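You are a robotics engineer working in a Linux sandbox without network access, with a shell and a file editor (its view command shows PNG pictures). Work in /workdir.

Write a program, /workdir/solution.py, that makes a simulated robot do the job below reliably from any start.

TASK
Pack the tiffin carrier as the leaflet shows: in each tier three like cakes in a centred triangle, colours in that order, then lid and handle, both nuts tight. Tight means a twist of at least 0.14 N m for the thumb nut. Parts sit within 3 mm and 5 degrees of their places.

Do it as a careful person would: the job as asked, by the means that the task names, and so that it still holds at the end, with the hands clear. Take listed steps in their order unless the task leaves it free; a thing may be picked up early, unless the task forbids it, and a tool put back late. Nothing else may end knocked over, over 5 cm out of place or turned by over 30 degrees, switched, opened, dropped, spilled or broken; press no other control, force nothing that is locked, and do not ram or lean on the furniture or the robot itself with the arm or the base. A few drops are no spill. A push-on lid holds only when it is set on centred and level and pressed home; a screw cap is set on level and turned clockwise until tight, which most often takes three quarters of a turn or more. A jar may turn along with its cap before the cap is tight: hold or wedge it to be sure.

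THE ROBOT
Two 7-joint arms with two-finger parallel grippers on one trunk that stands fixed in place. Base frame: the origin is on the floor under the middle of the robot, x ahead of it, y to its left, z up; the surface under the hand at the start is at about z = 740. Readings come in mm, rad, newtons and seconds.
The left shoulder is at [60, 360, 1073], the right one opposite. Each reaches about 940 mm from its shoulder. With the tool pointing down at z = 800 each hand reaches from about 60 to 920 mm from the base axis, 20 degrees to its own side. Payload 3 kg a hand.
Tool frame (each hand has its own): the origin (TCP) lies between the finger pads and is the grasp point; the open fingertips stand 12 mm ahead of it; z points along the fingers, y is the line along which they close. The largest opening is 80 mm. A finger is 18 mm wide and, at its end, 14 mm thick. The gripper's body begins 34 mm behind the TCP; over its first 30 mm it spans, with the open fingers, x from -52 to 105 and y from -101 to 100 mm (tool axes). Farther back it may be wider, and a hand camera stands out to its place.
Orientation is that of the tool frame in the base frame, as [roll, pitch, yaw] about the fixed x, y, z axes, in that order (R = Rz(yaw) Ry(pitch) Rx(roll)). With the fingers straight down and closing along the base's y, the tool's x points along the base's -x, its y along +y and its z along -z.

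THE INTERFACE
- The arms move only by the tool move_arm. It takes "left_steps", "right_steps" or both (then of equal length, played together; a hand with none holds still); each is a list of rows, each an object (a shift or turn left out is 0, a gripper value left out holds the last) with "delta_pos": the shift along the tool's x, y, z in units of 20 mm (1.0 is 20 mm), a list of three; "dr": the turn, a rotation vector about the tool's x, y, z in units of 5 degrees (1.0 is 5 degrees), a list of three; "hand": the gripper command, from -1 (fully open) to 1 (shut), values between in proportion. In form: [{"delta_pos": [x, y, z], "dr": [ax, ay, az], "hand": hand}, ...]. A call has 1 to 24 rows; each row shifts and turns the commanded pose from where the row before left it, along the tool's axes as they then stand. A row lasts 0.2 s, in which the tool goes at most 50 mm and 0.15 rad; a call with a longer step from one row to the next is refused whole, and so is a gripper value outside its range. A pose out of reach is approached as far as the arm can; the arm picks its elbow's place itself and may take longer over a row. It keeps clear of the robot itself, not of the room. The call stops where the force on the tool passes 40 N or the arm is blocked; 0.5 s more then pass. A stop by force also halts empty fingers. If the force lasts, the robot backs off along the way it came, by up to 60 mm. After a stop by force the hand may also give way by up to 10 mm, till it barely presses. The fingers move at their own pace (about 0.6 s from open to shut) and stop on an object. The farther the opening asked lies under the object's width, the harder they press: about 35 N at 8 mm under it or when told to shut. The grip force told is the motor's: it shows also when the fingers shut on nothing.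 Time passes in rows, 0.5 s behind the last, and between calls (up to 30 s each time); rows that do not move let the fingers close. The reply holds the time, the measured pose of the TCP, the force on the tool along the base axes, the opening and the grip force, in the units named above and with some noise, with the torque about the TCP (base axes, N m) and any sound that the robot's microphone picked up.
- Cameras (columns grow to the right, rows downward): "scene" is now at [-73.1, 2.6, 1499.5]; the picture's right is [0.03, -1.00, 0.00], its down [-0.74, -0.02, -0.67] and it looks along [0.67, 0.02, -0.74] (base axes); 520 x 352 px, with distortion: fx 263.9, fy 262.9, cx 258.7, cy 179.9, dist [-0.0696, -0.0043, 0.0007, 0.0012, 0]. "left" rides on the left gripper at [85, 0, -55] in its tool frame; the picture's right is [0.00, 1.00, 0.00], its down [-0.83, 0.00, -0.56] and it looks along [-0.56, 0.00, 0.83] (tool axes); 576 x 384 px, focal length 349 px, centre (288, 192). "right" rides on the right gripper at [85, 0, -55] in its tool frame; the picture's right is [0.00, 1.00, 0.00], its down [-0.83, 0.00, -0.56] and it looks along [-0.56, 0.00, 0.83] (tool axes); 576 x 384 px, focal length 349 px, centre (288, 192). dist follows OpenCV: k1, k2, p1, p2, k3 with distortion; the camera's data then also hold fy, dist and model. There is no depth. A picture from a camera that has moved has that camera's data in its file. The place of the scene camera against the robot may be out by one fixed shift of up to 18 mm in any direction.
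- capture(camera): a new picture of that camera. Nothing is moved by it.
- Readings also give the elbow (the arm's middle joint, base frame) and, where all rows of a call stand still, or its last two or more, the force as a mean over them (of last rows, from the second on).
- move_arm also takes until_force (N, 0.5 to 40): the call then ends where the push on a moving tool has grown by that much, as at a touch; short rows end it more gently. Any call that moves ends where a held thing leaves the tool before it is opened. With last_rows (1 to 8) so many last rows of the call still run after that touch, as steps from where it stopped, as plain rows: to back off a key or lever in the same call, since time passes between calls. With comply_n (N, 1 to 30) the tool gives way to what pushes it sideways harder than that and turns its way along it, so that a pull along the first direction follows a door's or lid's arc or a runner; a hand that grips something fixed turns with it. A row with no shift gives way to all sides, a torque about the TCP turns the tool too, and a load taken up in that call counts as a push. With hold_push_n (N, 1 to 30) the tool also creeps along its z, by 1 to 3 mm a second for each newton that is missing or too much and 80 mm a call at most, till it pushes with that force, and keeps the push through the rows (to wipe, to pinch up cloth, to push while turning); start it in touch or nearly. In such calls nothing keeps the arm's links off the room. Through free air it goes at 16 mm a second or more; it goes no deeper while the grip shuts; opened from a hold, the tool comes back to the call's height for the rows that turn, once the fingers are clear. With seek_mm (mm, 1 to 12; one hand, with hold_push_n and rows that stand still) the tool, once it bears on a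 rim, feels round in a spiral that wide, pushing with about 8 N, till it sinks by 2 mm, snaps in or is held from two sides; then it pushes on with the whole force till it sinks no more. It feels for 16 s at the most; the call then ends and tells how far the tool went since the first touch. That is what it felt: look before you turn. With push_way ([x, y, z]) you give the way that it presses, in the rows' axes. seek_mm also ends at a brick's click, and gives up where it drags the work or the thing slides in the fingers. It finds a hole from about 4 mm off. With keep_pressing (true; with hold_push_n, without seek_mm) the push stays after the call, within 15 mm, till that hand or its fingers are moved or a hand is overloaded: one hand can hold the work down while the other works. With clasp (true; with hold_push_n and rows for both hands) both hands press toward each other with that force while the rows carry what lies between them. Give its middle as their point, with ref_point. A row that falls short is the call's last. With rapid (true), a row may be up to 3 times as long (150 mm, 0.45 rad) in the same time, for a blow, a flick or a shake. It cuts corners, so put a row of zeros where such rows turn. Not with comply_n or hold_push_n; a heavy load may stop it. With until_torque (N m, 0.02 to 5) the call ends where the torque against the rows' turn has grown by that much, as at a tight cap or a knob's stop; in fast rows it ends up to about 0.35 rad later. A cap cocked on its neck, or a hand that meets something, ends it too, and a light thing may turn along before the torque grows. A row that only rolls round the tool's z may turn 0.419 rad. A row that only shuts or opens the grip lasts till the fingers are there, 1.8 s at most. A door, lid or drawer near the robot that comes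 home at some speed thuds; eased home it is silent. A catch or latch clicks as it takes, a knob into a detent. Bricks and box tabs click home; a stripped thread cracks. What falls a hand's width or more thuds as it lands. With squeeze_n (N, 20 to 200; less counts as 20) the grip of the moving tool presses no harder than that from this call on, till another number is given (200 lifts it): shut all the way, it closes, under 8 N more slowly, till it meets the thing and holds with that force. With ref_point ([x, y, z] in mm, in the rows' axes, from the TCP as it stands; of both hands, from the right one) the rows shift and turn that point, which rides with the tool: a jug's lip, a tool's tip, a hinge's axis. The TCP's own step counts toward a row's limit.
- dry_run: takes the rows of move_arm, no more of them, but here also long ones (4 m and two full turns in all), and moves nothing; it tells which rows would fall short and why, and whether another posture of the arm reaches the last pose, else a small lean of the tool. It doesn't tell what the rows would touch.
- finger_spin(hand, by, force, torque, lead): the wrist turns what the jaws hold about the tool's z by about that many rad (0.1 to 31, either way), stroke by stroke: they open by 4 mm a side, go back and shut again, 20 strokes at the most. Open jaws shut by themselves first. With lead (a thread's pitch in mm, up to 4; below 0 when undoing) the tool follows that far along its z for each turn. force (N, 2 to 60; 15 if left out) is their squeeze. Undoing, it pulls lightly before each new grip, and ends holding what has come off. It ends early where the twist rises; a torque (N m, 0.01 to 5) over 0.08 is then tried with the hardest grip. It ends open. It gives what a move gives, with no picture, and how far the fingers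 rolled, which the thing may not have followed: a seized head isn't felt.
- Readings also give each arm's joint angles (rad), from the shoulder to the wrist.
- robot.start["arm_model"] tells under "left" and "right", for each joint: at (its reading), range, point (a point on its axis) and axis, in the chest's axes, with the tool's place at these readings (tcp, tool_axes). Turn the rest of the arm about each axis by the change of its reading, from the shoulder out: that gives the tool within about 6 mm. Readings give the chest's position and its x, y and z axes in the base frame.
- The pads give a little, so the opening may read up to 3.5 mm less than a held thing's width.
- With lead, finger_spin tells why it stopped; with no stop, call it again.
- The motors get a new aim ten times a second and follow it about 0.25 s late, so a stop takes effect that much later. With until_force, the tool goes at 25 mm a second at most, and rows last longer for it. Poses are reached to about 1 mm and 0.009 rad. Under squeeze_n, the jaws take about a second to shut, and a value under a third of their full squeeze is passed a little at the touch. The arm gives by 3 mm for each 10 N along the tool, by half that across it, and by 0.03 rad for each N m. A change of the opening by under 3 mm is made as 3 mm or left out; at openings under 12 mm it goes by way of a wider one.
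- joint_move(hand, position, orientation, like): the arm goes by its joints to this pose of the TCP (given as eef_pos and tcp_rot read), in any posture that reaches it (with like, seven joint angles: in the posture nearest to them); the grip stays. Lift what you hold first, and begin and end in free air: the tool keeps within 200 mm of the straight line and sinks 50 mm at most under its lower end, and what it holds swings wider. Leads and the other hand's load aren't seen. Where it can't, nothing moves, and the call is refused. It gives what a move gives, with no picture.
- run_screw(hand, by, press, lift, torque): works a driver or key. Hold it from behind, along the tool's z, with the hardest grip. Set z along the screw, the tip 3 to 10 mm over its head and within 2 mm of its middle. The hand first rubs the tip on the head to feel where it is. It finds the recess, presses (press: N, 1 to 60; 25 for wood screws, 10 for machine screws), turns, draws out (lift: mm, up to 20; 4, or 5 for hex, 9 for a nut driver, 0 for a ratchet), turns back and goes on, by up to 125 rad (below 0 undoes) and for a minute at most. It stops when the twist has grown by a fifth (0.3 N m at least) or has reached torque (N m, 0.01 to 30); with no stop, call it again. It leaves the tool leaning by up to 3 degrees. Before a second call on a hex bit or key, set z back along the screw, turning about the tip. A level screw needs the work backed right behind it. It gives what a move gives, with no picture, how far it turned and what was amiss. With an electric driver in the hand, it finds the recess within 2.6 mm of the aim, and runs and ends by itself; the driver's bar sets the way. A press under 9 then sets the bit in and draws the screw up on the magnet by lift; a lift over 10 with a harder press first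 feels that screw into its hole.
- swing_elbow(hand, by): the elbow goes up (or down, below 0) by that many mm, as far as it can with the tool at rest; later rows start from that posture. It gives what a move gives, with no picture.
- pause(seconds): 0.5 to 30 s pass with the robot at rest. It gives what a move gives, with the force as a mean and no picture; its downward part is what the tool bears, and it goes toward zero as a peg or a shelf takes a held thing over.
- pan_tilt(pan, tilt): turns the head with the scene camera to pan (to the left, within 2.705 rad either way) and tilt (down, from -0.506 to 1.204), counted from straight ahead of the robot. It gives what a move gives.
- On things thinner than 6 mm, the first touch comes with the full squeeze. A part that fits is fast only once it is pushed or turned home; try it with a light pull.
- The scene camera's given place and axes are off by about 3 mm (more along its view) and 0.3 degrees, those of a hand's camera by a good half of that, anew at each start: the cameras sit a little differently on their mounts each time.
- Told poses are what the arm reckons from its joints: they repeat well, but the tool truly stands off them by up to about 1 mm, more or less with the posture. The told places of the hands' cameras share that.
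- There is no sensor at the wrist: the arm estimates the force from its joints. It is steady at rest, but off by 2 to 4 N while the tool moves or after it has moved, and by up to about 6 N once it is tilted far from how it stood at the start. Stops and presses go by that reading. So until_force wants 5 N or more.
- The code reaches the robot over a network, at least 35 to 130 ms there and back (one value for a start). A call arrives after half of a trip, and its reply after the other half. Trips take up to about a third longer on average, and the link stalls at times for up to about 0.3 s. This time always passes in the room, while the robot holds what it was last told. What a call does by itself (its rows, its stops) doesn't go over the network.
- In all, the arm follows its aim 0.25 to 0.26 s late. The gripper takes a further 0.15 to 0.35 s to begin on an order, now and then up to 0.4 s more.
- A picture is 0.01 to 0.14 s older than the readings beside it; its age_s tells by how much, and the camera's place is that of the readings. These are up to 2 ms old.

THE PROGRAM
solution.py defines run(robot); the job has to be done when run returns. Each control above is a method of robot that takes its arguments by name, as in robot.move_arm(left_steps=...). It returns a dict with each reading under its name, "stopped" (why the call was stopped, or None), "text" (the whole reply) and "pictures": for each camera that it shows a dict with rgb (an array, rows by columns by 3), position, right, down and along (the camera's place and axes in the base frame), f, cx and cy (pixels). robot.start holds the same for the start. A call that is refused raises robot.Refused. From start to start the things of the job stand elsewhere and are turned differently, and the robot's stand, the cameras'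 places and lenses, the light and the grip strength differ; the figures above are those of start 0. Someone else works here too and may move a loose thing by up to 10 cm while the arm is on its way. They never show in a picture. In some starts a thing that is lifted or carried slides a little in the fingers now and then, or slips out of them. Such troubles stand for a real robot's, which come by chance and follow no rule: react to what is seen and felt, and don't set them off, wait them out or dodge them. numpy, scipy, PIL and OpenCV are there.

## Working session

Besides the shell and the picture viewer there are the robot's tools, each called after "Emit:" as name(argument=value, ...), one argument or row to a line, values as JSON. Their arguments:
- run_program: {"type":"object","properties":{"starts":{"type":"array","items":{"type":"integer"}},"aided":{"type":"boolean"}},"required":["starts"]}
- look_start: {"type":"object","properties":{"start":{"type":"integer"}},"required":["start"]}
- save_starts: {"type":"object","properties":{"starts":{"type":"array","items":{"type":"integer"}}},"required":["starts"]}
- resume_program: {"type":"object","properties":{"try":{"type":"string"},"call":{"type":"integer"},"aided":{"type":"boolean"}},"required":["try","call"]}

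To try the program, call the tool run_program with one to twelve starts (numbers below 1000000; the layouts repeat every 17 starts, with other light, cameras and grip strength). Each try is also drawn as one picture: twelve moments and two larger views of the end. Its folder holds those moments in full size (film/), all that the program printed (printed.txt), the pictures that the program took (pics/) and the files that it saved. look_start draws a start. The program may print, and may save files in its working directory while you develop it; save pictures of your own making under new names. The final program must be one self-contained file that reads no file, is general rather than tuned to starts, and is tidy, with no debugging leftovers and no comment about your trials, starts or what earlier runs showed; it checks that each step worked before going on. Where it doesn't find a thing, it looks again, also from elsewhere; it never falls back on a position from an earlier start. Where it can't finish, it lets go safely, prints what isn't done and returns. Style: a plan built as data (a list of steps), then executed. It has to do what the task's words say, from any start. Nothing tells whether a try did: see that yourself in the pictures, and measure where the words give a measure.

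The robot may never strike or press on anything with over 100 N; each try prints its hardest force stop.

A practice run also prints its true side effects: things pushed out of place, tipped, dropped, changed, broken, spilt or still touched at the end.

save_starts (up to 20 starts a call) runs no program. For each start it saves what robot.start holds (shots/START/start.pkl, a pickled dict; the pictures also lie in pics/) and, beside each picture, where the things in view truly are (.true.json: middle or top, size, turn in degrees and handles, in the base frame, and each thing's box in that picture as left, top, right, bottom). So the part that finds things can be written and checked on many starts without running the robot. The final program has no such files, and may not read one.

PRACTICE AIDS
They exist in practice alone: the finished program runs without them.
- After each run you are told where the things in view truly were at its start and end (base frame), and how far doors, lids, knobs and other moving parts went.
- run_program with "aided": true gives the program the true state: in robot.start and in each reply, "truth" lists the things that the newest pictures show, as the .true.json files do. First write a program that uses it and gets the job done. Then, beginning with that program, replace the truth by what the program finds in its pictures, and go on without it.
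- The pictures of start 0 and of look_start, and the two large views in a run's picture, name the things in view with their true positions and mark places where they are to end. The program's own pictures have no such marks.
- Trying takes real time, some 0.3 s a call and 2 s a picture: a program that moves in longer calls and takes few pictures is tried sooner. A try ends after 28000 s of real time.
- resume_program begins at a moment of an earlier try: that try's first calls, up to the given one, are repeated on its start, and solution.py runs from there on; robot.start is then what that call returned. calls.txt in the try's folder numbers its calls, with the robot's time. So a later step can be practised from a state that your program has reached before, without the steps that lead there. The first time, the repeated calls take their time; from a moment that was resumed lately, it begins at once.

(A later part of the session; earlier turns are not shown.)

View /workdir/tmp/s.png

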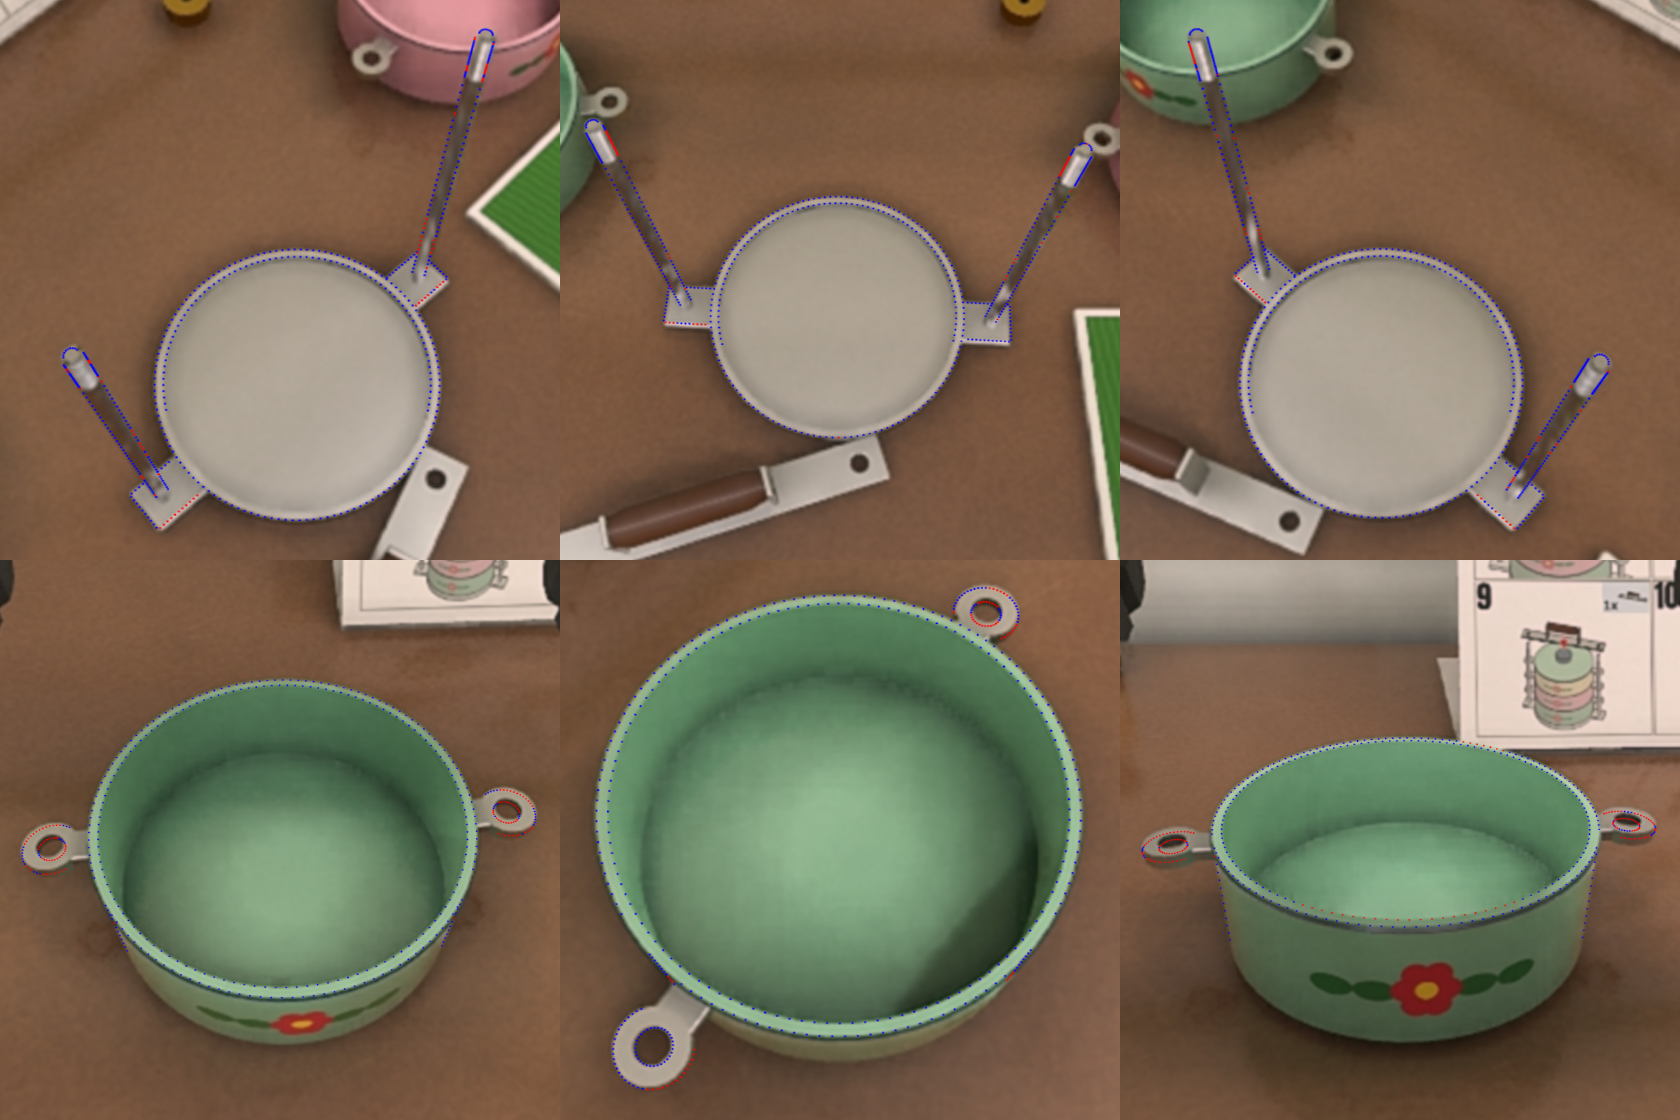

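```bash
cd /workdir; ls -la . dev runs tmp; cat dev/p0_head.py dev/p1_geom.py
```

```text
.:
total 40
drwxr-xr-x  8 agent agent 4096 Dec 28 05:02 .
drwxr-xr-x 22 root  root  4096 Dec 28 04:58 ..
drwxr-xr-x  2 agent agent 4096 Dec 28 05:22 dev
drwxr-xr-x  2 agent agent 4096 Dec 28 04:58 pics
drwxr-xr-x  8 agent agent 4096 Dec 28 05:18 runs
drwxr-xr-x 19 agent agent 4096 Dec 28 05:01 shots
-rw-r--r--  1 agent agent 5361 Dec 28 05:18 solution.py
drwxr-xr-x  3 agent agent 4096 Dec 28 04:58 start0
drwxr-xr-x  2 agent agent 4096 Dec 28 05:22 tmp

dev:
total 52
drwxr-xr-x 2 agent agent 4096 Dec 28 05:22 .
drwxr-xr-x 8 agent agent 4096 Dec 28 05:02 ..
-rw-r--r-- 1 agent agent 2228 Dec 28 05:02 base0.py
-rw-r--r-- 1 agent agent 3322 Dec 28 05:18 base1.py
-rw-r--r-- 1 agent agent 3372 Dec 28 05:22 lab.py
-rw-r--r-- 1 agent agent  430 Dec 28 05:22 p0_head.py
-rw-r--r-- 1 agent agent 3835 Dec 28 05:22 p1_geom.py
-rw-r--r-- 1 agent agent 6254 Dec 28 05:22 p2_parts.py
-rw-r--r-- 1 agent agent 9733 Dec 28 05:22 p3_fit.py
-rw-r--r-- 1 agent agent 1491 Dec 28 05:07 show.py

runs:
total 32
drwxr-xr-x 8 agent agent 4096 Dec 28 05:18 .
drwxr-xr-x 8 agent agent 4096 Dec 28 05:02 ..
drwxr-xr-x 3 agent agent 4096 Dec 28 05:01 002_start1
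drwxr-xr-x 4 agent agent 4096 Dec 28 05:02 003_start0
drwxr-xr-x 4 agent agent 4096 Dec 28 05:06 004_start16
drwxr-xr-x 4 agent agent 4096 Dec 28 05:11 005_start16
drwxr-xr-x 4 agent agent 4096 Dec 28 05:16 006_start12
drwxr-xr-x 4 agent agent 4096 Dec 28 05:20 007_start12

tmp:
total 36572
drwxr-xr-x 2 agent agent    4096 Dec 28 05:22 .
drwxr-xr-x 8 agent agent    4096 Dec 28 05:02 ..
-rw-r--r-- 1 agent agent 1216732 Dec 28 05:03 a0.png
-rw-r--r-- 1 agent agent 1252409 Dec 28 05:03 a1.png
-rw-r--r-- 1 agent agent  930136 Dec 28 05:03 a10.png
-rw-r--r-- 1 agent agent  820716 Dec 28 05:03 a11.png
-rw-r--r-- 1 agent agent  778571 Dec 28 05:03 a12.png
-rw-r--r-- 1 agent agent  837738 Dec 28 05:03 a13.png
-rw-r--r-- 1 agent agent 1289075 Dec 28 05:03 a2.png
-rw-r--r-- 1 agent agent 1182529 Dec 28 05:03 a3.png
-rw-r--r-- 1 agent agent 1201072 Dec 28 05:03 a4.png
-rw-r--r-- 1 agent agent 1204033 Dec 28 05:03 a5.png
-rw-r--r-- 1 agent agent 1013564 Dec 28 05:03 a6.png
-rw-r--r-- 1 agent agent 1012830 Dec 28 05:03 a7.png
-rw-r--r-- 1 agent agent  980104 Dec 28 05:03 a8.png
-rw-r--r-- 1 agent agent 1056958 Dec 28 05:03 a9.png
-rw-r--r-- 1 agent agent 2470164 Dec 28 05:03 leaf.png
-rw-r--r-- 1 agent agent 1288617 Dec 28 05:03 leaf2.png
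-rw-r--r-- 1 agent agent 2797552 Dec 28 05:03 p1.png
-rw-r--r-- 1 agent agent 3425153 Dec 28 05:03 p2.png
-rw-r--r-- 1 agent agent 1221155 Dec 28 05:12 r5.png
-rw-r--r-- 1 agent agent 1105964 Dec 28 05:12 r7.png
-rw-r--r-- 1 agent agent 1749702 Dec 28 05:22 s.png
-rw-r--r-- 1 agent agent 1398867 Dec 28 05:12 s2.png
-rw-r--r-- 1 agent agent 2537268 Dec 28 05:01 sc0.png
-rw-r--r-- 1 agent agent 2473750 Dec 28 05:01 sc1.png
-rw-r--r-- 1 agent agent 2133931 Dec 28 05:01 sc2.png
-rw-r--r-- 1 agent agent     806 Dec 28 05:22 t1.py
"""Packs the tiffin carrier in the order of its leaflet.

Lengths are in mm and angles in degrees. A pose is a 4 x 4 matrix in the base frame. A part's own
origin is the middle of its underside, with x along the line through its two holes or rods.
"""
import itertools
import math
from collections import namedtuple

import cv2
import numpy as np
from scipy.spatial import ConvexHull
from scipy.spatial.transform import Rotation


# ---------------------------------------------------------------- geometry

UP = np.array([0.0, 0.0, 1.0])


def vec(*values):
    return np.array(values, float)


def norm(v):
    return np.linalg.norm(v, axis=-1)


def unit(v):
    return v / np.maximum(norm(v), 1e-9)[..., None]


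def wrap(angle, period=360.0):
    return (angle + period / 2) % period - period / 2


def bearing(v):
    return math.degrees(math.atan2(v[1], v[0]))


def toward(angle):
    return vec(math.cos(math.radians(angle)), math.sin(math.radians(angle)), 0)


def pose(place=(0, 0, 0), yaw=0.0, pitch=0.0, roll=0.0):
    matrix = np.eye(4)
    matrix[:3, :3] = Rotation.from_euler('xyz', [roll, pitch, yaw], degrees=True).as_matrix()
    matrix[:3, 3] = place
    return matrix


def tool_pose(place, heading=0.0, lean=0.0):
    """Fingers down, the hand's camera facing `heading`, the fingertips leant that way by `lean`."""
    return pose(place, heading, -lean) @ np.diag([-1.0, 1.0, -1.0, 1.0])


def heading_of(tool):
    return bearing(tool[:3, 1]) - 90


def place_of(matrix):
    return matrix[:3, 3].copy()


def yaw_of(matrix):
    return bearing(matrix[:3, 0])


def tilt_of(matrix):
    return math.degrees(math.acos(min(1.0, abs(matrix[2, 2]))))


def shifted(matrix, by):
    return pose(by) @ matrix


def nudged(matrix, twist):
    """The pose shifted by twist[:3] and turned about its own origin by twist[3:] (rad, base axes)."""
    result = matrix.copy()
    result[:3, :3] = Rotation.from_rotvec(twist[3:]).as_matrix() @ matrix[:3, :3]
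    result[:3, 3] += twist[:3]
    return result


def twist_between(start, end):
    turn = Rotation.from_matrix(end[:3, :3] @ start[:3, :3].T).as_rotvec()
    return np.r_[end[:3, 3] - start[:3, 3], turn]


def inverse(matrix):
    return np.linalg.inv(matrix)


def carried(matrix, points):
    return np.asarray(points, float) @ matrix[:3, :3].T + matrix[:3, 3]


def circle(radius, height, count, centre=(0, 0)):
    angle = (np.arange(count) + 0.5) * 2 * np.pi / count
    return np.c_[centre[0] + radius * np.cos(angle), centre[1] + radius * np.sin(angle), np.full(count, height)]


# A solid is a box, or an upright cylinder with an optional bore; a shape is a list of solids.
Solid = namedtuple('Solid', 'centre half bore')


def box(x, y, z):
    spans = np.sort(np.array([x, y, z], float))
    return Solid(spans.mean(1), (spans[:, 1] - spans[:, 0]) / 2, None)


def drum(radius, z, centre=(0, 0), bore=0.0):
    return Solid(vec(*centre, (z[0] + z[1]) / 2), vec(radius, radius, abs(z[1] - z[0]) / 2), bore)


def distance_to(shape, points):
    """Signed distance from points to a shape."""
    least = np.full(points.shape[:-1], np.inf)
    for centre, half, bore in shape:
        offset = np.abs(points - centre)
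        over = offset - half
        if bore is not None:
            radial = np.hypot(offset[..., 0], offset[..., 1])
            over[..., 0] = np.maximum(radial - half[0], bore - radial) if bore else radial - half[0]
            over[..., 1] = -np.inf
        least = np.minimum(least, norm(np.maximum(over, 0)) + np.minimum(over.max(-1), 0))
    return least


def skin_of(shape, spacing=4.0):
    """Points spread over a shape's surface."""
    clouds = []
    for centre, half, bore in shape:
        axes = [np.linspace(-h, h, int(2 * h / spacing) + 2) for h in half]
        grid = np.stack(np.meshgrid(*axes), -1).reshape(-1, 3)
        if bore is None:
            clouds.append(centre + grid[np.isclose(np.abs(grid), half).any(1)])
            continue
        radial = np.hypot(grid[:, 0], grid[:, 1])
        clouds.append(centre + grid[np.isclose(grid[:, 2], half[2]) & (radial < half[0]) & (radial > bore)])
        clouds += [centre + circle(r, z, int(6.3 * r / spacing) + 4) for r in (half[0], bore) if r for z in axes[2]]
    return np.vstack(clouds)
```

```bash
cd /workdir; cat dev/p2_parts.py dev/p3_fit.py
```

```text
# ---------------------------------------------------------------- the parts

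HOLE_X = 79.0
HOLES = (-HOLE_X, HOLE_X)
ROD_TOP = 180.0
DISH_FLOOR, DISH_RIM, DISH_RADIUS, DISH_BORE = 8.0, 12.0, 65.0, 61.0
TIER_RIM, TIER_RADIUS, TIER_BORE, TIER_FLOOR = 47.0, 64.0, 61.0, 6.0
EAR_TOP, EAR_UNDER = 37.0, 32.0
LID_EDGE, LID_RADIUS, KNOB_TOP, KNOB_RADIUS = 6.0, 65.0, 30.0, 17.0
BAR_TOP, GRIP_HEIGHT = 5.0, 35.0
NUT_TOP, NUT_RADIUS = 14.0, 12.7

# An edge is a run of points with tangents, the part lying to the left as the camera sees it. Its
# tint weighs red, green and blue so that the left side is the higher; ANY takes every contrast.
Edge = namedtuple('Edge', 'points tangents tint')
ANY = vec(0, 0, 0)
LIGHT = vec(0.58, 0.58, 0.58)


def ring(radius, height, eye, centre=(0, 0), tint=ANY, hole=False, side=0, spacing=3.0):
    """A level circle; side 1 keeps the arc that faces the eye, side -1 the far arc."""
    points = circle(radius, height, max(20, int(6.3 * radius / spacing)), centre)
    outward = unit((points - vec(*centre, height)))
    keep = side * (unit(eye - points) * outward).sum(1) >= 0.05 * abs(side)
    return Edge(points[keep], np.cross(UP, outward[keep]) * (-1 if hole else 1), tint)


def line(start, end, tint=ANY, spacing=2.0):
    start, end = vec(*start), vec(*end)
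    count = max(2, int(norm(end - start) / spacing))
    share = (np.arange(count)[:, None] + 0.5) / count
    return Edge(start + share * (end - start), np.tile(unit(end - start), (count, 1)), tint)


def flanks(radius, z, eye, centre=(0, 0), tint=ANY, spacing=2.0):
    """The two outlines of an upright cylinder."""
    middle = vec(*centre, 0)
    away = (eye - middle)[:2]
    spread = math.degrees(math.acos(min(1.0, radius / norm(away))))
    right, left = (middle + radius * toward(bearing(away) + sign * spread) for sign in (1, -1))
    return [line(right + z[0] * UP, right + z[1] * UP, tint, spacing),
            line(left + z[1] * UP, left + z[0] * UP, tint, spacing)]


def outline(profile, eye, tint=ANY):
    """The silhouette of a convex turned shape, given as (radius, height) pairs."""
    points = np.vstack([circle(radius, height, 48) for radius, height in profile])
    ahead = unit(points.mean(0) - eye)
    right = unit(np.cross(ahead, UP + vec(1e-3, 0, 0)))
    rays = points - eye
    flat = np.c_[rays @ right, rays @ np.cross(right, ahead)] / (rays @ ahead)[:, None]
    corners = points[ConvexHull(flat).vertices]
    steps = np.roll(corners, -1, 0) - corners
    counts = np.ceil(norm(steps) / 3).astype(int)
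    share = np.concatenate([(np.arange(n) + 0.5) / n for n in counts])[:, None]
    return Edge(np.repeat(corners, counts, 0) + share * np.repeat(steps, counts, 0),
                np.repeat(unit(steps), counts, 0), tint)


def rod_edges(eye):
    edges = []
    for x in HOLES:
        edges += flanks(3.0, (8, ROD_TOP - 24), eye, (x, 0), spacing=4)
        edges += flanks(3.0, (ROD_TOP - 22, ROD_TOP - 2), eye, (x, 0), spacing=0.8)
        edges.append(ring(2.1, ROD_TOP, eye, (x, 0), side=-1))
    return edges


def frame_edges(eye):
    edges = [ring(DISH_RADIUS, DISH_RIM, eye), ring(DISH_BORE, DISH_RIM, eye, hole=True, side=-1)]
    for s in (-1, 1):
        corners = [(s * x, s * y, 5) for x, y in ((67, -10), (90, -10), (90, 10), (67, 10))]
        edges += [line(a, b) for a, b in zip(corners, corners[1:])]
    return edges + rod_edges(eye)


def tier_edges(eye):
    edges = [ring(TIER_RADIUS, TIER_RIM, eye, side=-1), ring(TIER_RADIUS, TIER_RIM, eye, tint=LIGHT, side=1),
             ring(TIER_BORE, TIER_RIM, eye, tint=LIGHT, hole=True),
             *flanks(TIER_RADIUS, (6, TIER_RIM - 4), eye, spacing=3)]
    for x in HOLES:
        ear = ring(10.0, EAR_TOP, eye, (x, 0), spacing=1.2)
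        free = np.abs(ear.points[:, 0]) > HOLE_X - 6
        edges += [Edge(ear.points[free], ear.tangents[free], ANY),
                  ring(4.6, EAR_TOP, eye, (x, 0), hole=True, spacing=0.9)]
    return edges


def lid_edges(eye):
    return [ring(LID_RADIUS, LID_EDGE, eye), ring(KNOB_RADIUS, KNOB_TOP, eye, tint=-LIGHT, side=-1, spacing=2),
            *flanks(KNOB_RADIUS - 0.5, (19, KNOB_TOP - 1), eye, tint=-LIGHT)]


def handle_edges(eye):
    corners = [(x, y, BAR_TOP) for x, y in ((-91, -11), (91, -11), (91, 11), (-91, 11), (-91, -11))]
    edges = [line(a, b) for a, b in zip(corners, corners[1:])]
    return edges + [ring(4.3, BAR_TOP, eye, (x, 0), tint=LIGHT, hole=True, spacing=0.8) for x in HOLES]


def nut_edges(eye):
    return [ring(NUT_RADIUS, NUT_TOP, eye, tint=vec(0.4, 0.8, -0.45), spacing=1.5),
            ring(3.0, NUT_TOP, eye, tint=vec(0.7, 0.7, 0), hole=True, spacing=0.8)]


FRAME_SHAPE = [drum(DISH_RADIUS, (0, DISH_FLOOR)), drum(DISH_RADIUS, (0, DISH_RIM), bore=DISH_BORE),
               box((-90, 90), (-10, 10), (0, 5)), *(drum(3, (0, ROD_TOP), (x, 0)) for x in HOLES)]
TIER_SHAPE = [drum(TIER_RADIUS, (0, TIER_FLOOR)), drum(TIER_RADIUS, (0, TIER_RIM), bore=TIER_BORE),
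              *(drum(10, (EAR_UNDER, EAR_TOP), (x, 0), bore=4.6) for x in HOLES)]
LID_SHAPE = [drum(LID_RADIUS, (0, LID_EDGE)), drum(48, (0, 12)), drum(30, (0, 16)), drum(KNOB_RADIUS, (0, KNOB_TOP))]
HANDLE_SHAPE = [box((-91, 91), (-11, 11), (0, BAR_TOP)), box((-38, 38), (-8, 8), (GRIP_HEIGHT - 8, GRIP_HEIGHT + 9)),
                *(box((s * 35, s * 39), (-9, 9), (0, GRIP_HEIGHT + 9)) for s in (-1, 1))]
NUT_SHAPE = [drum(NUT_RADIUS, (0, NUT_TOP))]


def hand_shape(gap):
    """The gripper and wrist in the tool frame, with the fingers `gap` apart."""
    shape = [box((-19, 19), (-101, 101), (-100, -34)), box((-25, 25), (-55, 55), (-100, -34)),
             drum(32, (-110, -75)), drum(45, (-260, -105)), drum(26, (-145, -103), (-45, 45)),
             box((-8, 8), (-108, -40), (-122, -80)), box((-52, -25), (-18, 18), (-82, -41)),
             box((71, 109), (-14, 14), (-83, -45)), box((25, 80), (-6, 6), (-96, -66))]
    for s in (-1, 1):
        inner = s * gap / 2
        shape += [box((-9, 9), (inner, inner + s * 15), (-6, 12)),
                  box((-10, 10), (inner + s * 8, inner + s * 20), (-13, -6)),
                  box((-10, 10), (inner + s * 12, inner + s * 24), (-20, -13)),
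                  box((-11, 11), (inner + s * 12, inner + s * 26.4), (-34, -20))]
    return shape


# ---------------------------------------------------------------- measuring in pictures

TABLE_COLOUR = vec(122, 88, 65)


class View:
    """A hand camera's picture, balanced so that the table has its usual colour."""

    def __init__(self, picture, tool, gap, mount):
        self.tool, self.gap = tool, gap
        self.focus, self.centre = picture['f'], vec(picture['cx'], picture['cy']) - 0.5
        told = np.eye(4)
        told[:3] = np.c_[picture['right'], picture['down'], picture['along'], picture['position']]
        self.camera = tool @ nudged(inverse(tool) @ told, mount)
        rgb = cv2.GaussianBlur(picture['rgb'].astype(np.float32), (0, 0), 0.7)
        self.rgb = (rgb * TABLE_COLOUR / self.table_colour(rgb)).astype(np.float32)
        self.open = self.beside_fingers()

    @staticmethod
    def table_colour(rgb):
        pixels = rgb[::4, ::4].reshape(-1, 3) + 1
        chroma = np.log(pixels[:, ::2] / pixels[:, 1:2])
        brown = (np.abs(chroma - (0.30, -0.30)) < (0.22, 0.30)).all(1)
        if brown.sum() < 300:
            return TABLE_COLOUR * np.median(pixels) / 100
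        brown &= norm(chroma - np.median(chroma[brown], 0)) < 0.15
        return np.median(pixels[brown], 0)

    def beside_fingers(self):
        mask = np.ones(self.rgb.shape[:2], np.uint8)
        for centre, half, _ in hand_shape(self.gap)[-8:]:
            corners = centre + (half + 1.2) * np.array(list(itertools.product((-1, 1), repeat=3)))
            pixels = self.project(carried(self.tool, corners))
            cv2.fillConvexPoly(mask, cv2.convexHull(pixels.round().astype(np.int32)), 0)
        mask[:3] = mask[-3:] = mask[:, :3] = mask[:, -3:] = 0
        return mask

    @property
    def eye(self):
        return self.camera[:3, 3]

    def project(self, points):
        local = (points - self.eye) @ self.camera[:3, :3]
        return local[..., :2] / np.maximum(local[..., 2:], 1.0) * self.focus + self.centre

    def sample(self, image, pixels):
        flat = pixels.reshape(-1, 2).astype(np.float32)
        grid = np.resize(flat, (len(flat) // 512 + 1, 512, 2))
        values = cv2.remap(image, grid, None, cv2.INTER_LINEAR)
        return values.reshape(-1, *image.shape[2:])[:len(flat)].reshape(*pixels.shape[:-1], *image.shape[2:])

    def shows(self, points, screens=()):
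        """Which points lie in the picture and behind none of the (pose, shape) screens."""
        shown = self.sample(self.open, self.project(points)) > 0
        depths = np.r_[2:30:1.5, 30:220:4][:, None, None]
        for where, shape in screens:
            starts = carried(inverse(where), points[shown])
            rays = starts + depths * unit(carried(inverse(where), self.eye) - starts)
            shown[shown] = distance_to(shape, rays).min(0, initial=np.inf) > -0.4
        return shown

    def normals(self, points, tangents):
        along = unit(self.project(points + 0.1 * tangents) - self.project(points))
        return np.stack([-along[..., 1], along[..., 0]], -1)

    def contrast(self, pixels, normals, tints):
        """How sharply the colour steps across edges at these pixels."""
        step = self.sample(self.rgb, pixels - 0.75 * normals) - self.sample(self.rgb, pixels + 0.75 * normals)
        return np.where(tints.any(-1), (step * tints).sum(-1), norm(step))

    def find_edges(self, points, tangents, tints, reach):
        """For each model point the best edge within `reach` pixels: place, normal and trust."""
        pixels, normals = self.project(points), self.normals(points, tangents)
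        offsets = np.arange(-reach - 0.5, reach + 0.6, 0.5)
        probes = pixels + offsets[:, None, None] * normals
        aside = normals[:, ::-1] * (1, -1)
        strength = sum(self.contrast(probes + s * aside, normals, tints) for s in (-1, 0, 1)) / 3
        before, middle, after = strength[:-2], strength[1:-1], strength[2:]
        merit = ((middle >= before) & (middle > after) & (middle > 5)) * np.sqrt(np.abs(middle))
        merit *= np.exp(-0.7 * (offsets[1:-1, None] / reach) ** 2)
        best = merit.argmax(0), np.arange(len(points))
        before, middle, after = before[best], middle[best], after[best]
        offset = offsets[1:-1][best[0]] + 0.25 * (after - before) / np.maximum(2 * middle - before - after, 1e-6)
        trust = (merit[best] > 0) * np.clip(middle / 25, 0, 1)
        return pixels + np.clip(offset, -reach, reach)[:, None] * normals, normals, trust


class Body:
    """A rigid model to be fitted; `spread` says how far it may be off (3 shifts, 3 turns)."""

    def __init__(self, edges, shape, where, spread):
        self.edges, self.shape, self.pose = edges, shape, where.copy()
        self.spread = np.r_[spread[:3], np.radians(spread[3:])]
        self.support, self.seen, self.error = 0.0, 0, np.full(6, np.inf)

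    def visible_edges(self, view, screens=()):
        """The edge points that the view can show, in the body's frame, with tangents and tints."""
        edges = self.edges(carried(inverse(self.pose), view.eye))
        points, tangents = (np.vstack([edge[k] for edge in edges]) for k in (0, 1))
        tints = np.vstack([np.tile(edge.tint, (len(edge.points), 1)) for edge in edges])
        shown = view.shows(carried(self.pose, points), screens)
        return points[shown], tangents[shown], tints[shown]


def search(body, views, twists, screens=()):
    """Moves the body by that one of the twists under which its edges stand out best."""
    turns = Rotation.from_rotvec(twists[:, 3:]).as_matrix() @ body.pose[:3, :3]
    score = np.zeros(len(twists))
    for view in views:
        points, tangents, tints = (a[::2] for a in body.visible_edges(view, screens))
        if len(points):
            world = points @ turns.transpose(0, 2, 1) + (body.pose[:3, 3] + twists[:, :3])[:, None]
            normals = view.normals(world, tangents @ turns.transpose(0, 2, 1))
            pixels = view.project(world)
            shown = view.sample(view.open, pixels)
            score += (np.clip(view.contrast(pixels, normals, tints), -10, 30) * shown).sum(1)
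    body.pose = nudged(body.pose, twists[score.argmax()])


def twist_grid(x=(0,), y=(0,), z=(0,), yaw=(0,)):
    return np.array([(*shift, 0, 0, math.radians(turn)) for *shift, turn in itertools.product(x, y, z, yaw)])


def span(limit, step):
    return np.arange(-limit, limit + step / 2, step)


def fit(bodies, views, screens=(), reaches=(4, 3, 2, 1.5, 1.5), view_spread=1e-3, mount_spread=1e-3):
    """Fits the bodies' edges to the views by robust least squares.

    Each view may shift on its own by about view_spread, and all together on the hand by about
    mount_spread; the twist of that common shift is returned.
    """
    camera_scale = np.r_[1, 1, 1, np.radians([0.12] * 3)]
    spread = np.concatenate([body.spread for body in bodies] + [camera_scale * view_spread] * len(views)
                            + [camera_scale * mount_spread])
    total = np.zeros(len(spread))
    cameras = [view.camera for view in views]
    for round_number, reach in enumerate(reaches):
        if round_number in (0, 2):
            solids = [(body.pose, body.shape) for body in bodies] + list(screens)
            models = [(b, v, *body.visible_edges(view, solids))
                      for b, body in enumerate(bodies) for v, view in enumerate(views)]
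            models = [model for model in models if len(model[2])]
        if not models:
            break
        matches = [views[v].find_edges(carried(bodies[b].pose, points), tangents @ bodies[b].pose[:3, :3].T, tints, reach)
                   for b, v, points, tangents, tints in models]
        for _ in range(3):
            matrix, pull = np.diag(spread ** -2.0), -total / spread ** 2
            hits, counts = np.zeros(len(bodies)), np.zeros(len(bodies))
            for (b, v, points, _, _), (targets, normals, trust) in zip(models, matches):
                view, world = views[v], carried(bodies[b].pose, points)
                pixels = view.project(world)
                miss = ((targets - pixels) * normals).sum(1)
                depth = (world - view.eye) @ view.camera[:3, 2]
                slope = np.c_[normals * view.focus, -((pixels - view.centre) * normals).sum(1)]
                slope = slope / depth[:, None] @ view.camera[:3, :3].T
                lever = np.cross(world - view.eye, slope)
                rows = np.zeros((len(world), len(spread)))
                rows[:, 6 * b:6 * b + 6] = np.c_[slope, np.cross(world - bodies[b].pose[:3, 3], slope)]
                rows[:, 6 * (len(bodies) + v):][:, :6] = -np.c_[slope, lever]
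                rows[:, -6:] = -np.c_[slope @ view.tool[:3, :3], lever @ view.tool[:3, :3]]
                weight = trust / (1 + (miss / (0.3 * reach)) ** 2) ** 2
                matrix += rows.T @ (rows * weight[:, None])
                pull += rows.T @ (weight * miss)
                hits[b] += ((np.abs(miss) < 1.0) & (trust > 0.3)).sum()
                counts[b] += len(miss)
            step = np.linalg.solve(matrix, pull)
            total += step
            twists = step.reshape(-1, 6)
            for body, twist in zip(bodies, twists):
                body.pose = nudged(body.pose, twist)
            for view, twist in zip(views, twists[len(bodies):]):
                view.camera = nudged(view.camera, twist + (twists[-1].reshape(2, 3) @ view.tool[:3, :3].T).ravel())
        errors = np.sqrt(np.diag(np.linalg.inv(matrix))).reshape(-1, 6)
        for body, hit, count, error in zip(bodies, hits, counts, errors):
            body.support, body.seen, body.error = hit / max(count, 1), int(hit), error
    for view, camera in zip(views, cameras):
        view.fitted, view.camera = view.camera, camera
    return total[-6:]
```

```bash
cd /workdir; cat dev/lab.py dev/base1.py dev/show.py tmp/t1.py
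```

```text
import sys,pickle,glob,os
sys.path.insert(0,'/workdir/dev')
for f in sorted(glob.glob('/workdir/dev/p[0-9]_*.py')): exec(compile(open(f).read(),f,'exec'))
np.set_printoptions(suppress=True,precision=2,linewidth=170)
def load(run): return pickle.load(open(glob.glob(f'/workdir/runs/{run}*/shots.pkl')[0],'rb'))
NOM=np.eye(4); _a=math.atan2(85,125); NOM[:3]=np.c_[[0,1,0],[-math.cos(_a),0,-math.sin(_a)],[-math.sin(_a),0,math.cos(_a)],[85,0,-55]]
def view(s,mount=np.zeros(6)):
    tag,c,r=s; p=r['pictures'][c]
    told=np.eye(4); told[:3]=np.c_[p['right'],p['down'],p['along'],p['position']]
    gap=r['state'][c+'_finger_gap'] if 'state' in r else 80
    return View(p,told@inverse(NOM),gap,mount)
def draw(v,bodies,screens=(),zoom=2,fitted=True,crop=None):
    im=np.clip(v.rgb[...,::-1],0,255).astype(np.uint8); im=cv2.resize(im,None,fx=zoom,fy=zoom,interpolation=cv2.INTER_CUBIC)
    cam=v.camera
    if fitted and hasattr(v,'fitted'): v.camera=v.fitted
    sol=[(b.pose,b.shape) for b in bodies]+list(screens); allp=[]
    for b in bodies:
        P,T,W=b.visible_edges(v,sol)
        if not len(P): continue
        X=carried(b.pose,P); t,n,tr=v.find_edges(X,T@b.pose[:3,:3].T,W,1.5); uv=v.project(X); allp.append(uv)
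        ok=(np.abs(((t-uv)*n).sum(1))<1)&(tr>.3)
        for u,o in zip(uv,ok): cv2.circle(im,tuple(((u+.5)*zoom*16-8).astype(int)),10,(255,0,0) if o else (0,0,255),-1,cv2.LINE_AA,4)
    v.camera=cam
    if crop and allp:
        a=np.vstack(allp); c=(a.min(0)+a.max(0))/2*zoom; h=(a.max(0)-a.min(0)).max()/2*zoom+12*zoom
        M=np.array([[1,0,h-c[0]],[0,1,h-c[1]]])*(crop/2/h); im=cv2.warpAffine(im,M,(crop,crop),flags=cv2.INTER_LINEAR)
    return np.ascontiguousarray(im[::-1,::-1])
def tile(ims,cols,out='/workdir/tmp/s.png'):
    ims=list(ims)
    while len(ims)%cols: ims.append(ims[0]*0)
    cv2.imwrite(out,np.vstack([np.hstack(ims[i:i+cols]) for i in range(0,len(ims),cols)]))
def desc(b): return '%s yaw %.2f tilt %.2f sup %.2f n %d err %s'%(place_of(b.pose),yaw_of(b.pose),tilt_of(b.pose),b.support,b.seen,b.error[:3])
def groups(items):
    """items: (body, views). Per edge group: least-squares outward and upward offset in mm."""
    G={}
    for b,views in items:
        for v in views:
            cam=v.camera; v.camera=v.fitted
            for k,e in enumerate(b.edges(carried(inverse(b.pose),v.eye))):
                if not len(e.points): continue
                X=carried(b.pose,e.points); s=v.shows(X,[(b.pose,b.shape)])
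                if s.sum()<2: continue
                X=X[s]; T=e.tangents[s]@b.pose[:3,:3].T; t,n,tr=v.find_edges(X,T,np.tile(e.tint,(len(X),1)),2.5); uv=v.project(X)
                out=np.cross(T,UP); vert=norm(out)<.3
                out[vert]=np.cross(T,v.eye-X)[vert]; out=unit(out)
                G.setdefault(k,[]).append(np.c_[((v.project(X+out)-uv)*n).sum(1),((v.project(X+UP)-uv)*n).sum(1),((t-uv)*n).sum(1),tr])
            v.camera=cam
    for k,g in G.items():
        g=np.vstack(g); x=np.zeros(2)
        for c in (2,1,.7,.5,.5,.5):
            w=g[:,3]/(1+((g[:,2]-g[:,:2]@x)/c)**2)**2
            x=np.linalg.solve(g[:,:2].T@(g[:,:2]*w[:,None])+np.eye(2)*.05,g[:,:2].T@(w*g[:,2]))
        r=g[:,2]-g[:,:2]@x; ok=(np.abs(r)<1)&(g[:,3]>.3)
        print(' group',k,'n',len(g),'out %.2f up %.2f'%tuple(x),'inl %.2f rms %.2f'%(ok.mean(),np.sqrt((r[ok]**2).mean()) if ok.any() else 0))
import numpy as np, cv2, pickle, math
from scipy.spatial.transform import Rotation as Rot
np.set_printoptions(suppress=True, precision=2, linewidth=160)

def Rdown(yaw_deg=0.0, pitch_deg=0.0):
    return (Rot.from_euler('z', yaw_deg, degrees=True) * Rot.from_euler('y', -pitch_deg, degrees=True)).as_matrix() @ np.diag([-1., 1, -1])

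class Bot:
    def __init__(s, robot):
        s.r = robot; s.last = robot.start; s.shots = []
        s.cmd = {h: s.pose(h) for h in ('left', 'right')}
    def pose(s, h):
        return np.array(s.last[h + '_eef_pos'], float), Rot.from_euler('xyz', s.last[h + '_tcp_rot']).as_matrix()
    def rows(s, p0, R0, p1, R1, step=40, ang=0.13):
        rv = Rot.from_matrix(R0.T @ R1).as_rotvec()
        n = max(1, int(math.ceil(max(np.linalg.norm(p1 - p0) / step, np.linalg.norm(rv) / ang))))
        out = []; R = R0
        for i in range(n):
            out.append({'delta_pos': (R.T @ (p1 - p0) / n / 20).tolist(), 'dr': (np.degrees(rv) / n / 5).tolist()})
            R = R @ Rot.from_rotvec(rv / n).as_matrix()
        return out
    def say(s, h, tag=''):
        q, Q = s.pose(h); L = s.last
        print(h, tag, 'got', q, 'rpy', np.degrees(L[h + '_tcp_rot']), 'F', L[h + '_contact_force'], 'M', L[h + '_moment'], 'gap', L[h + '_finger_gap'], 'grip', L[h + '_grip_force'], 't', L['time'], 'STOP ' + str(L['stopped'])[:90] if L['stopped'] else '', {k: str(v)[:150] for k, v in L.items() if not k.startswith(('stopped', 'left_', 'right_', 'chest', 'head', 'left joints', 'right joints')) and k not in ('time', 'text', 'stopped', 'pictures', 'truth', 'stops so far')} or '')
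    def go(s, h, p, R=None, hand=None, step=40, ang=0.13, settle=2, quiet=False, **kw):
        p0, R0 = s.pose(h)
        if R is None: R = s.cmd[h][1]
        p = np.array(p, float)
        rows = s.rows(p0, R0, p, R, step, ang) + [{} for _ in range(settle)]
        if hand is not None: rows[0]['hand'] = hand
        s.cmd[h] = (p, R)
        for i in range(0, len(rows), 24):
            s.last = s.r.move_arm(**{h + '_steps': rows[i:i + 24]}, **kw)
            if s.last['stopped'] or any('out of reach' in k for k in s.last):
                break
        if not quiet or s.last['stopped'] or np.linalg.norm(s.pose(h)[0] - p) > 2.5: s.say(h, 'go %s' % p)
        return s.last
    def by(s, h, d, **kw):
        return s.go(h, s.cmd[h][0] + d, **kw)
    def grip(s, h, gap, **kw):
        s.last = s.r.move_arm(**{h + '_steps': [{'hand': float(np.clip(1 - gap / 40, -1, 1))}, {}, {}]}, **kw)
        s.say(h, 'grip %s' % gap)
    def cap(s, c, tag=''):
        r = s.r.capture(camera=c)
        r['state'] = {k: v for k, v in s.last.items() if k not in ('pictures', 'truth')}
        s.shots.append((tag, c, r))
        return r['pictures'][c]
    def look(s, h, target, dist, yaw=0, pitch=0, tag=''):
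        R = Rdown(yaw, pitch)
        al = R @ np.array([-0.5617, 0, 0.8274])
        p = np.array(target, float) - al * dist - R @ np.array([85., 0, -55])
        s.go(h, p, R, quiet=True)
        return s.cap(h, tag)
    def truth(s, name=None):
        r = s.r.capture(camera='scene')
        for t in r['truth']:
            if name is None or name in t['name']: print('   ', {k: v for k, v in t.items() if k not in ('box',)})
    def save(s):
        pickle.dump(s.shots, open('shots.pkl', 'wb'))
import pickle,cv2,numpy as np,sys
def load(run): return pickle.load(open(f'/workdir/runs/{run}/shots.pkl','rb'))
def pic(s): return s[2]['pictures'][s[1]]
def sheet(ims,out,cols=2,scale=1.25,rot=True):
    t=[]
    for i,im in ims:
        im=im[...,::-1]
        if rot and im.shape[1]==576: im=im[::-1,::-1]
        im=cv2.resize(np.ascontiguousarray(im),(int(576*scale),int(384*scale)),interpolation=cv2.INTER_CUBIC)
        cv2.putText(im,str(i),(5,25),0,0.8,(0,255,255),2); t.append(im)
    while len(t)%cols: t.append(t[0]*0)
    cv2.imwrite(out,np.vstack([np.hstack(t[i:i+cols]) for i in range(0,len(t),cols)]))
if __name__=='__main__':
    sh=load(sys.argv[1]); idx=eval(sys.argv[2])
    sheet([(f'{i} {sh[i][0]}',pic(sh[i])['rgb']) for i in idx],'/workdir/tmp/s.png',int(sys.argv[3]) if len(sys.argv)>3 else 2,float(sys.argv[4]) if len(sys.argv)>4 else 1.25)
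def ray(p,uv):
    uv=np.asarray(uv,float)
    d=(uv[...,0:1]-p['cx'])/p['f']*p['right']+(uv[...,1:2]-p['cy'])/p['f']*p['down']+p['along']
    return d/np.linalg.norm(d,axis=-1,keepdims=True)
def proj(p,X):
    d=np.asarray(X,float)-p['position']; z=d@p['along']
    return np.stack([d@p['right']/z*p['f']+p['cx'],d@p['down']/z*p['f']+p['cy']],-1)
def tri(ps,uvs):
    A=np.zeros((3,3));b=np.zeros(3)
    for p,uv in zip(ps,uvs):
        d=ray(p,uv);M=np.eye(3)-np.outer(d,d);A+=M;b+=M@p['position']
    return np.linalg.solve(A,b)
def onz(p,uv,z):
    d=ray(p,uv); return p['position']+d*((z-p['position'][2])/d[...,2:3])
exec(open('/workdir/dev/lab.py').read())
import time
sh=load('007')
vs=[view(s) for s in sh[:6]]
b=Body(frame_edges,FRAME_SHAPE,pose((690,53,740),-94),vec(5,5,2,.05,.05,3))
t=time.time()
m=fit([b],vs,reaches=(6,4,3,2,1.5,1.5),view_spread=.3,mount_spread=2); print(time.time()-t,desc(b),m[:3],np.degrees(m[3:]))
for v in vs: tw=twist_between(v.camera,v.fitted); print(tw[:3]-v.tool[:3,:3]@m[:3],np.degrees(tw[3:]-v.tool[:3,:3]@m[3:]))
groups([(b,vs)])
ims=[draw(v,[b],zoom=3,crop=560) for v in vs[1:4]]
vs=[view(s) for s in sh[6:11]]
b=Body(tier_edges,TIER_SHAPE,pose((792,254,740),-85),vec(5,5,2,.05,.05,3))
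m=fit([b],vs,reaches=(6,4,3,2,1.5,1.5),view_spread=.3,mount_spread=2); print(desc(b),m[:3],np.degrees(m[3:]))
groups([(b,vs)])
tile(ims+[draw(v,[b],zoom=3,crop=560) for v in (vs[0],vs[1],vs[4])],3)
```

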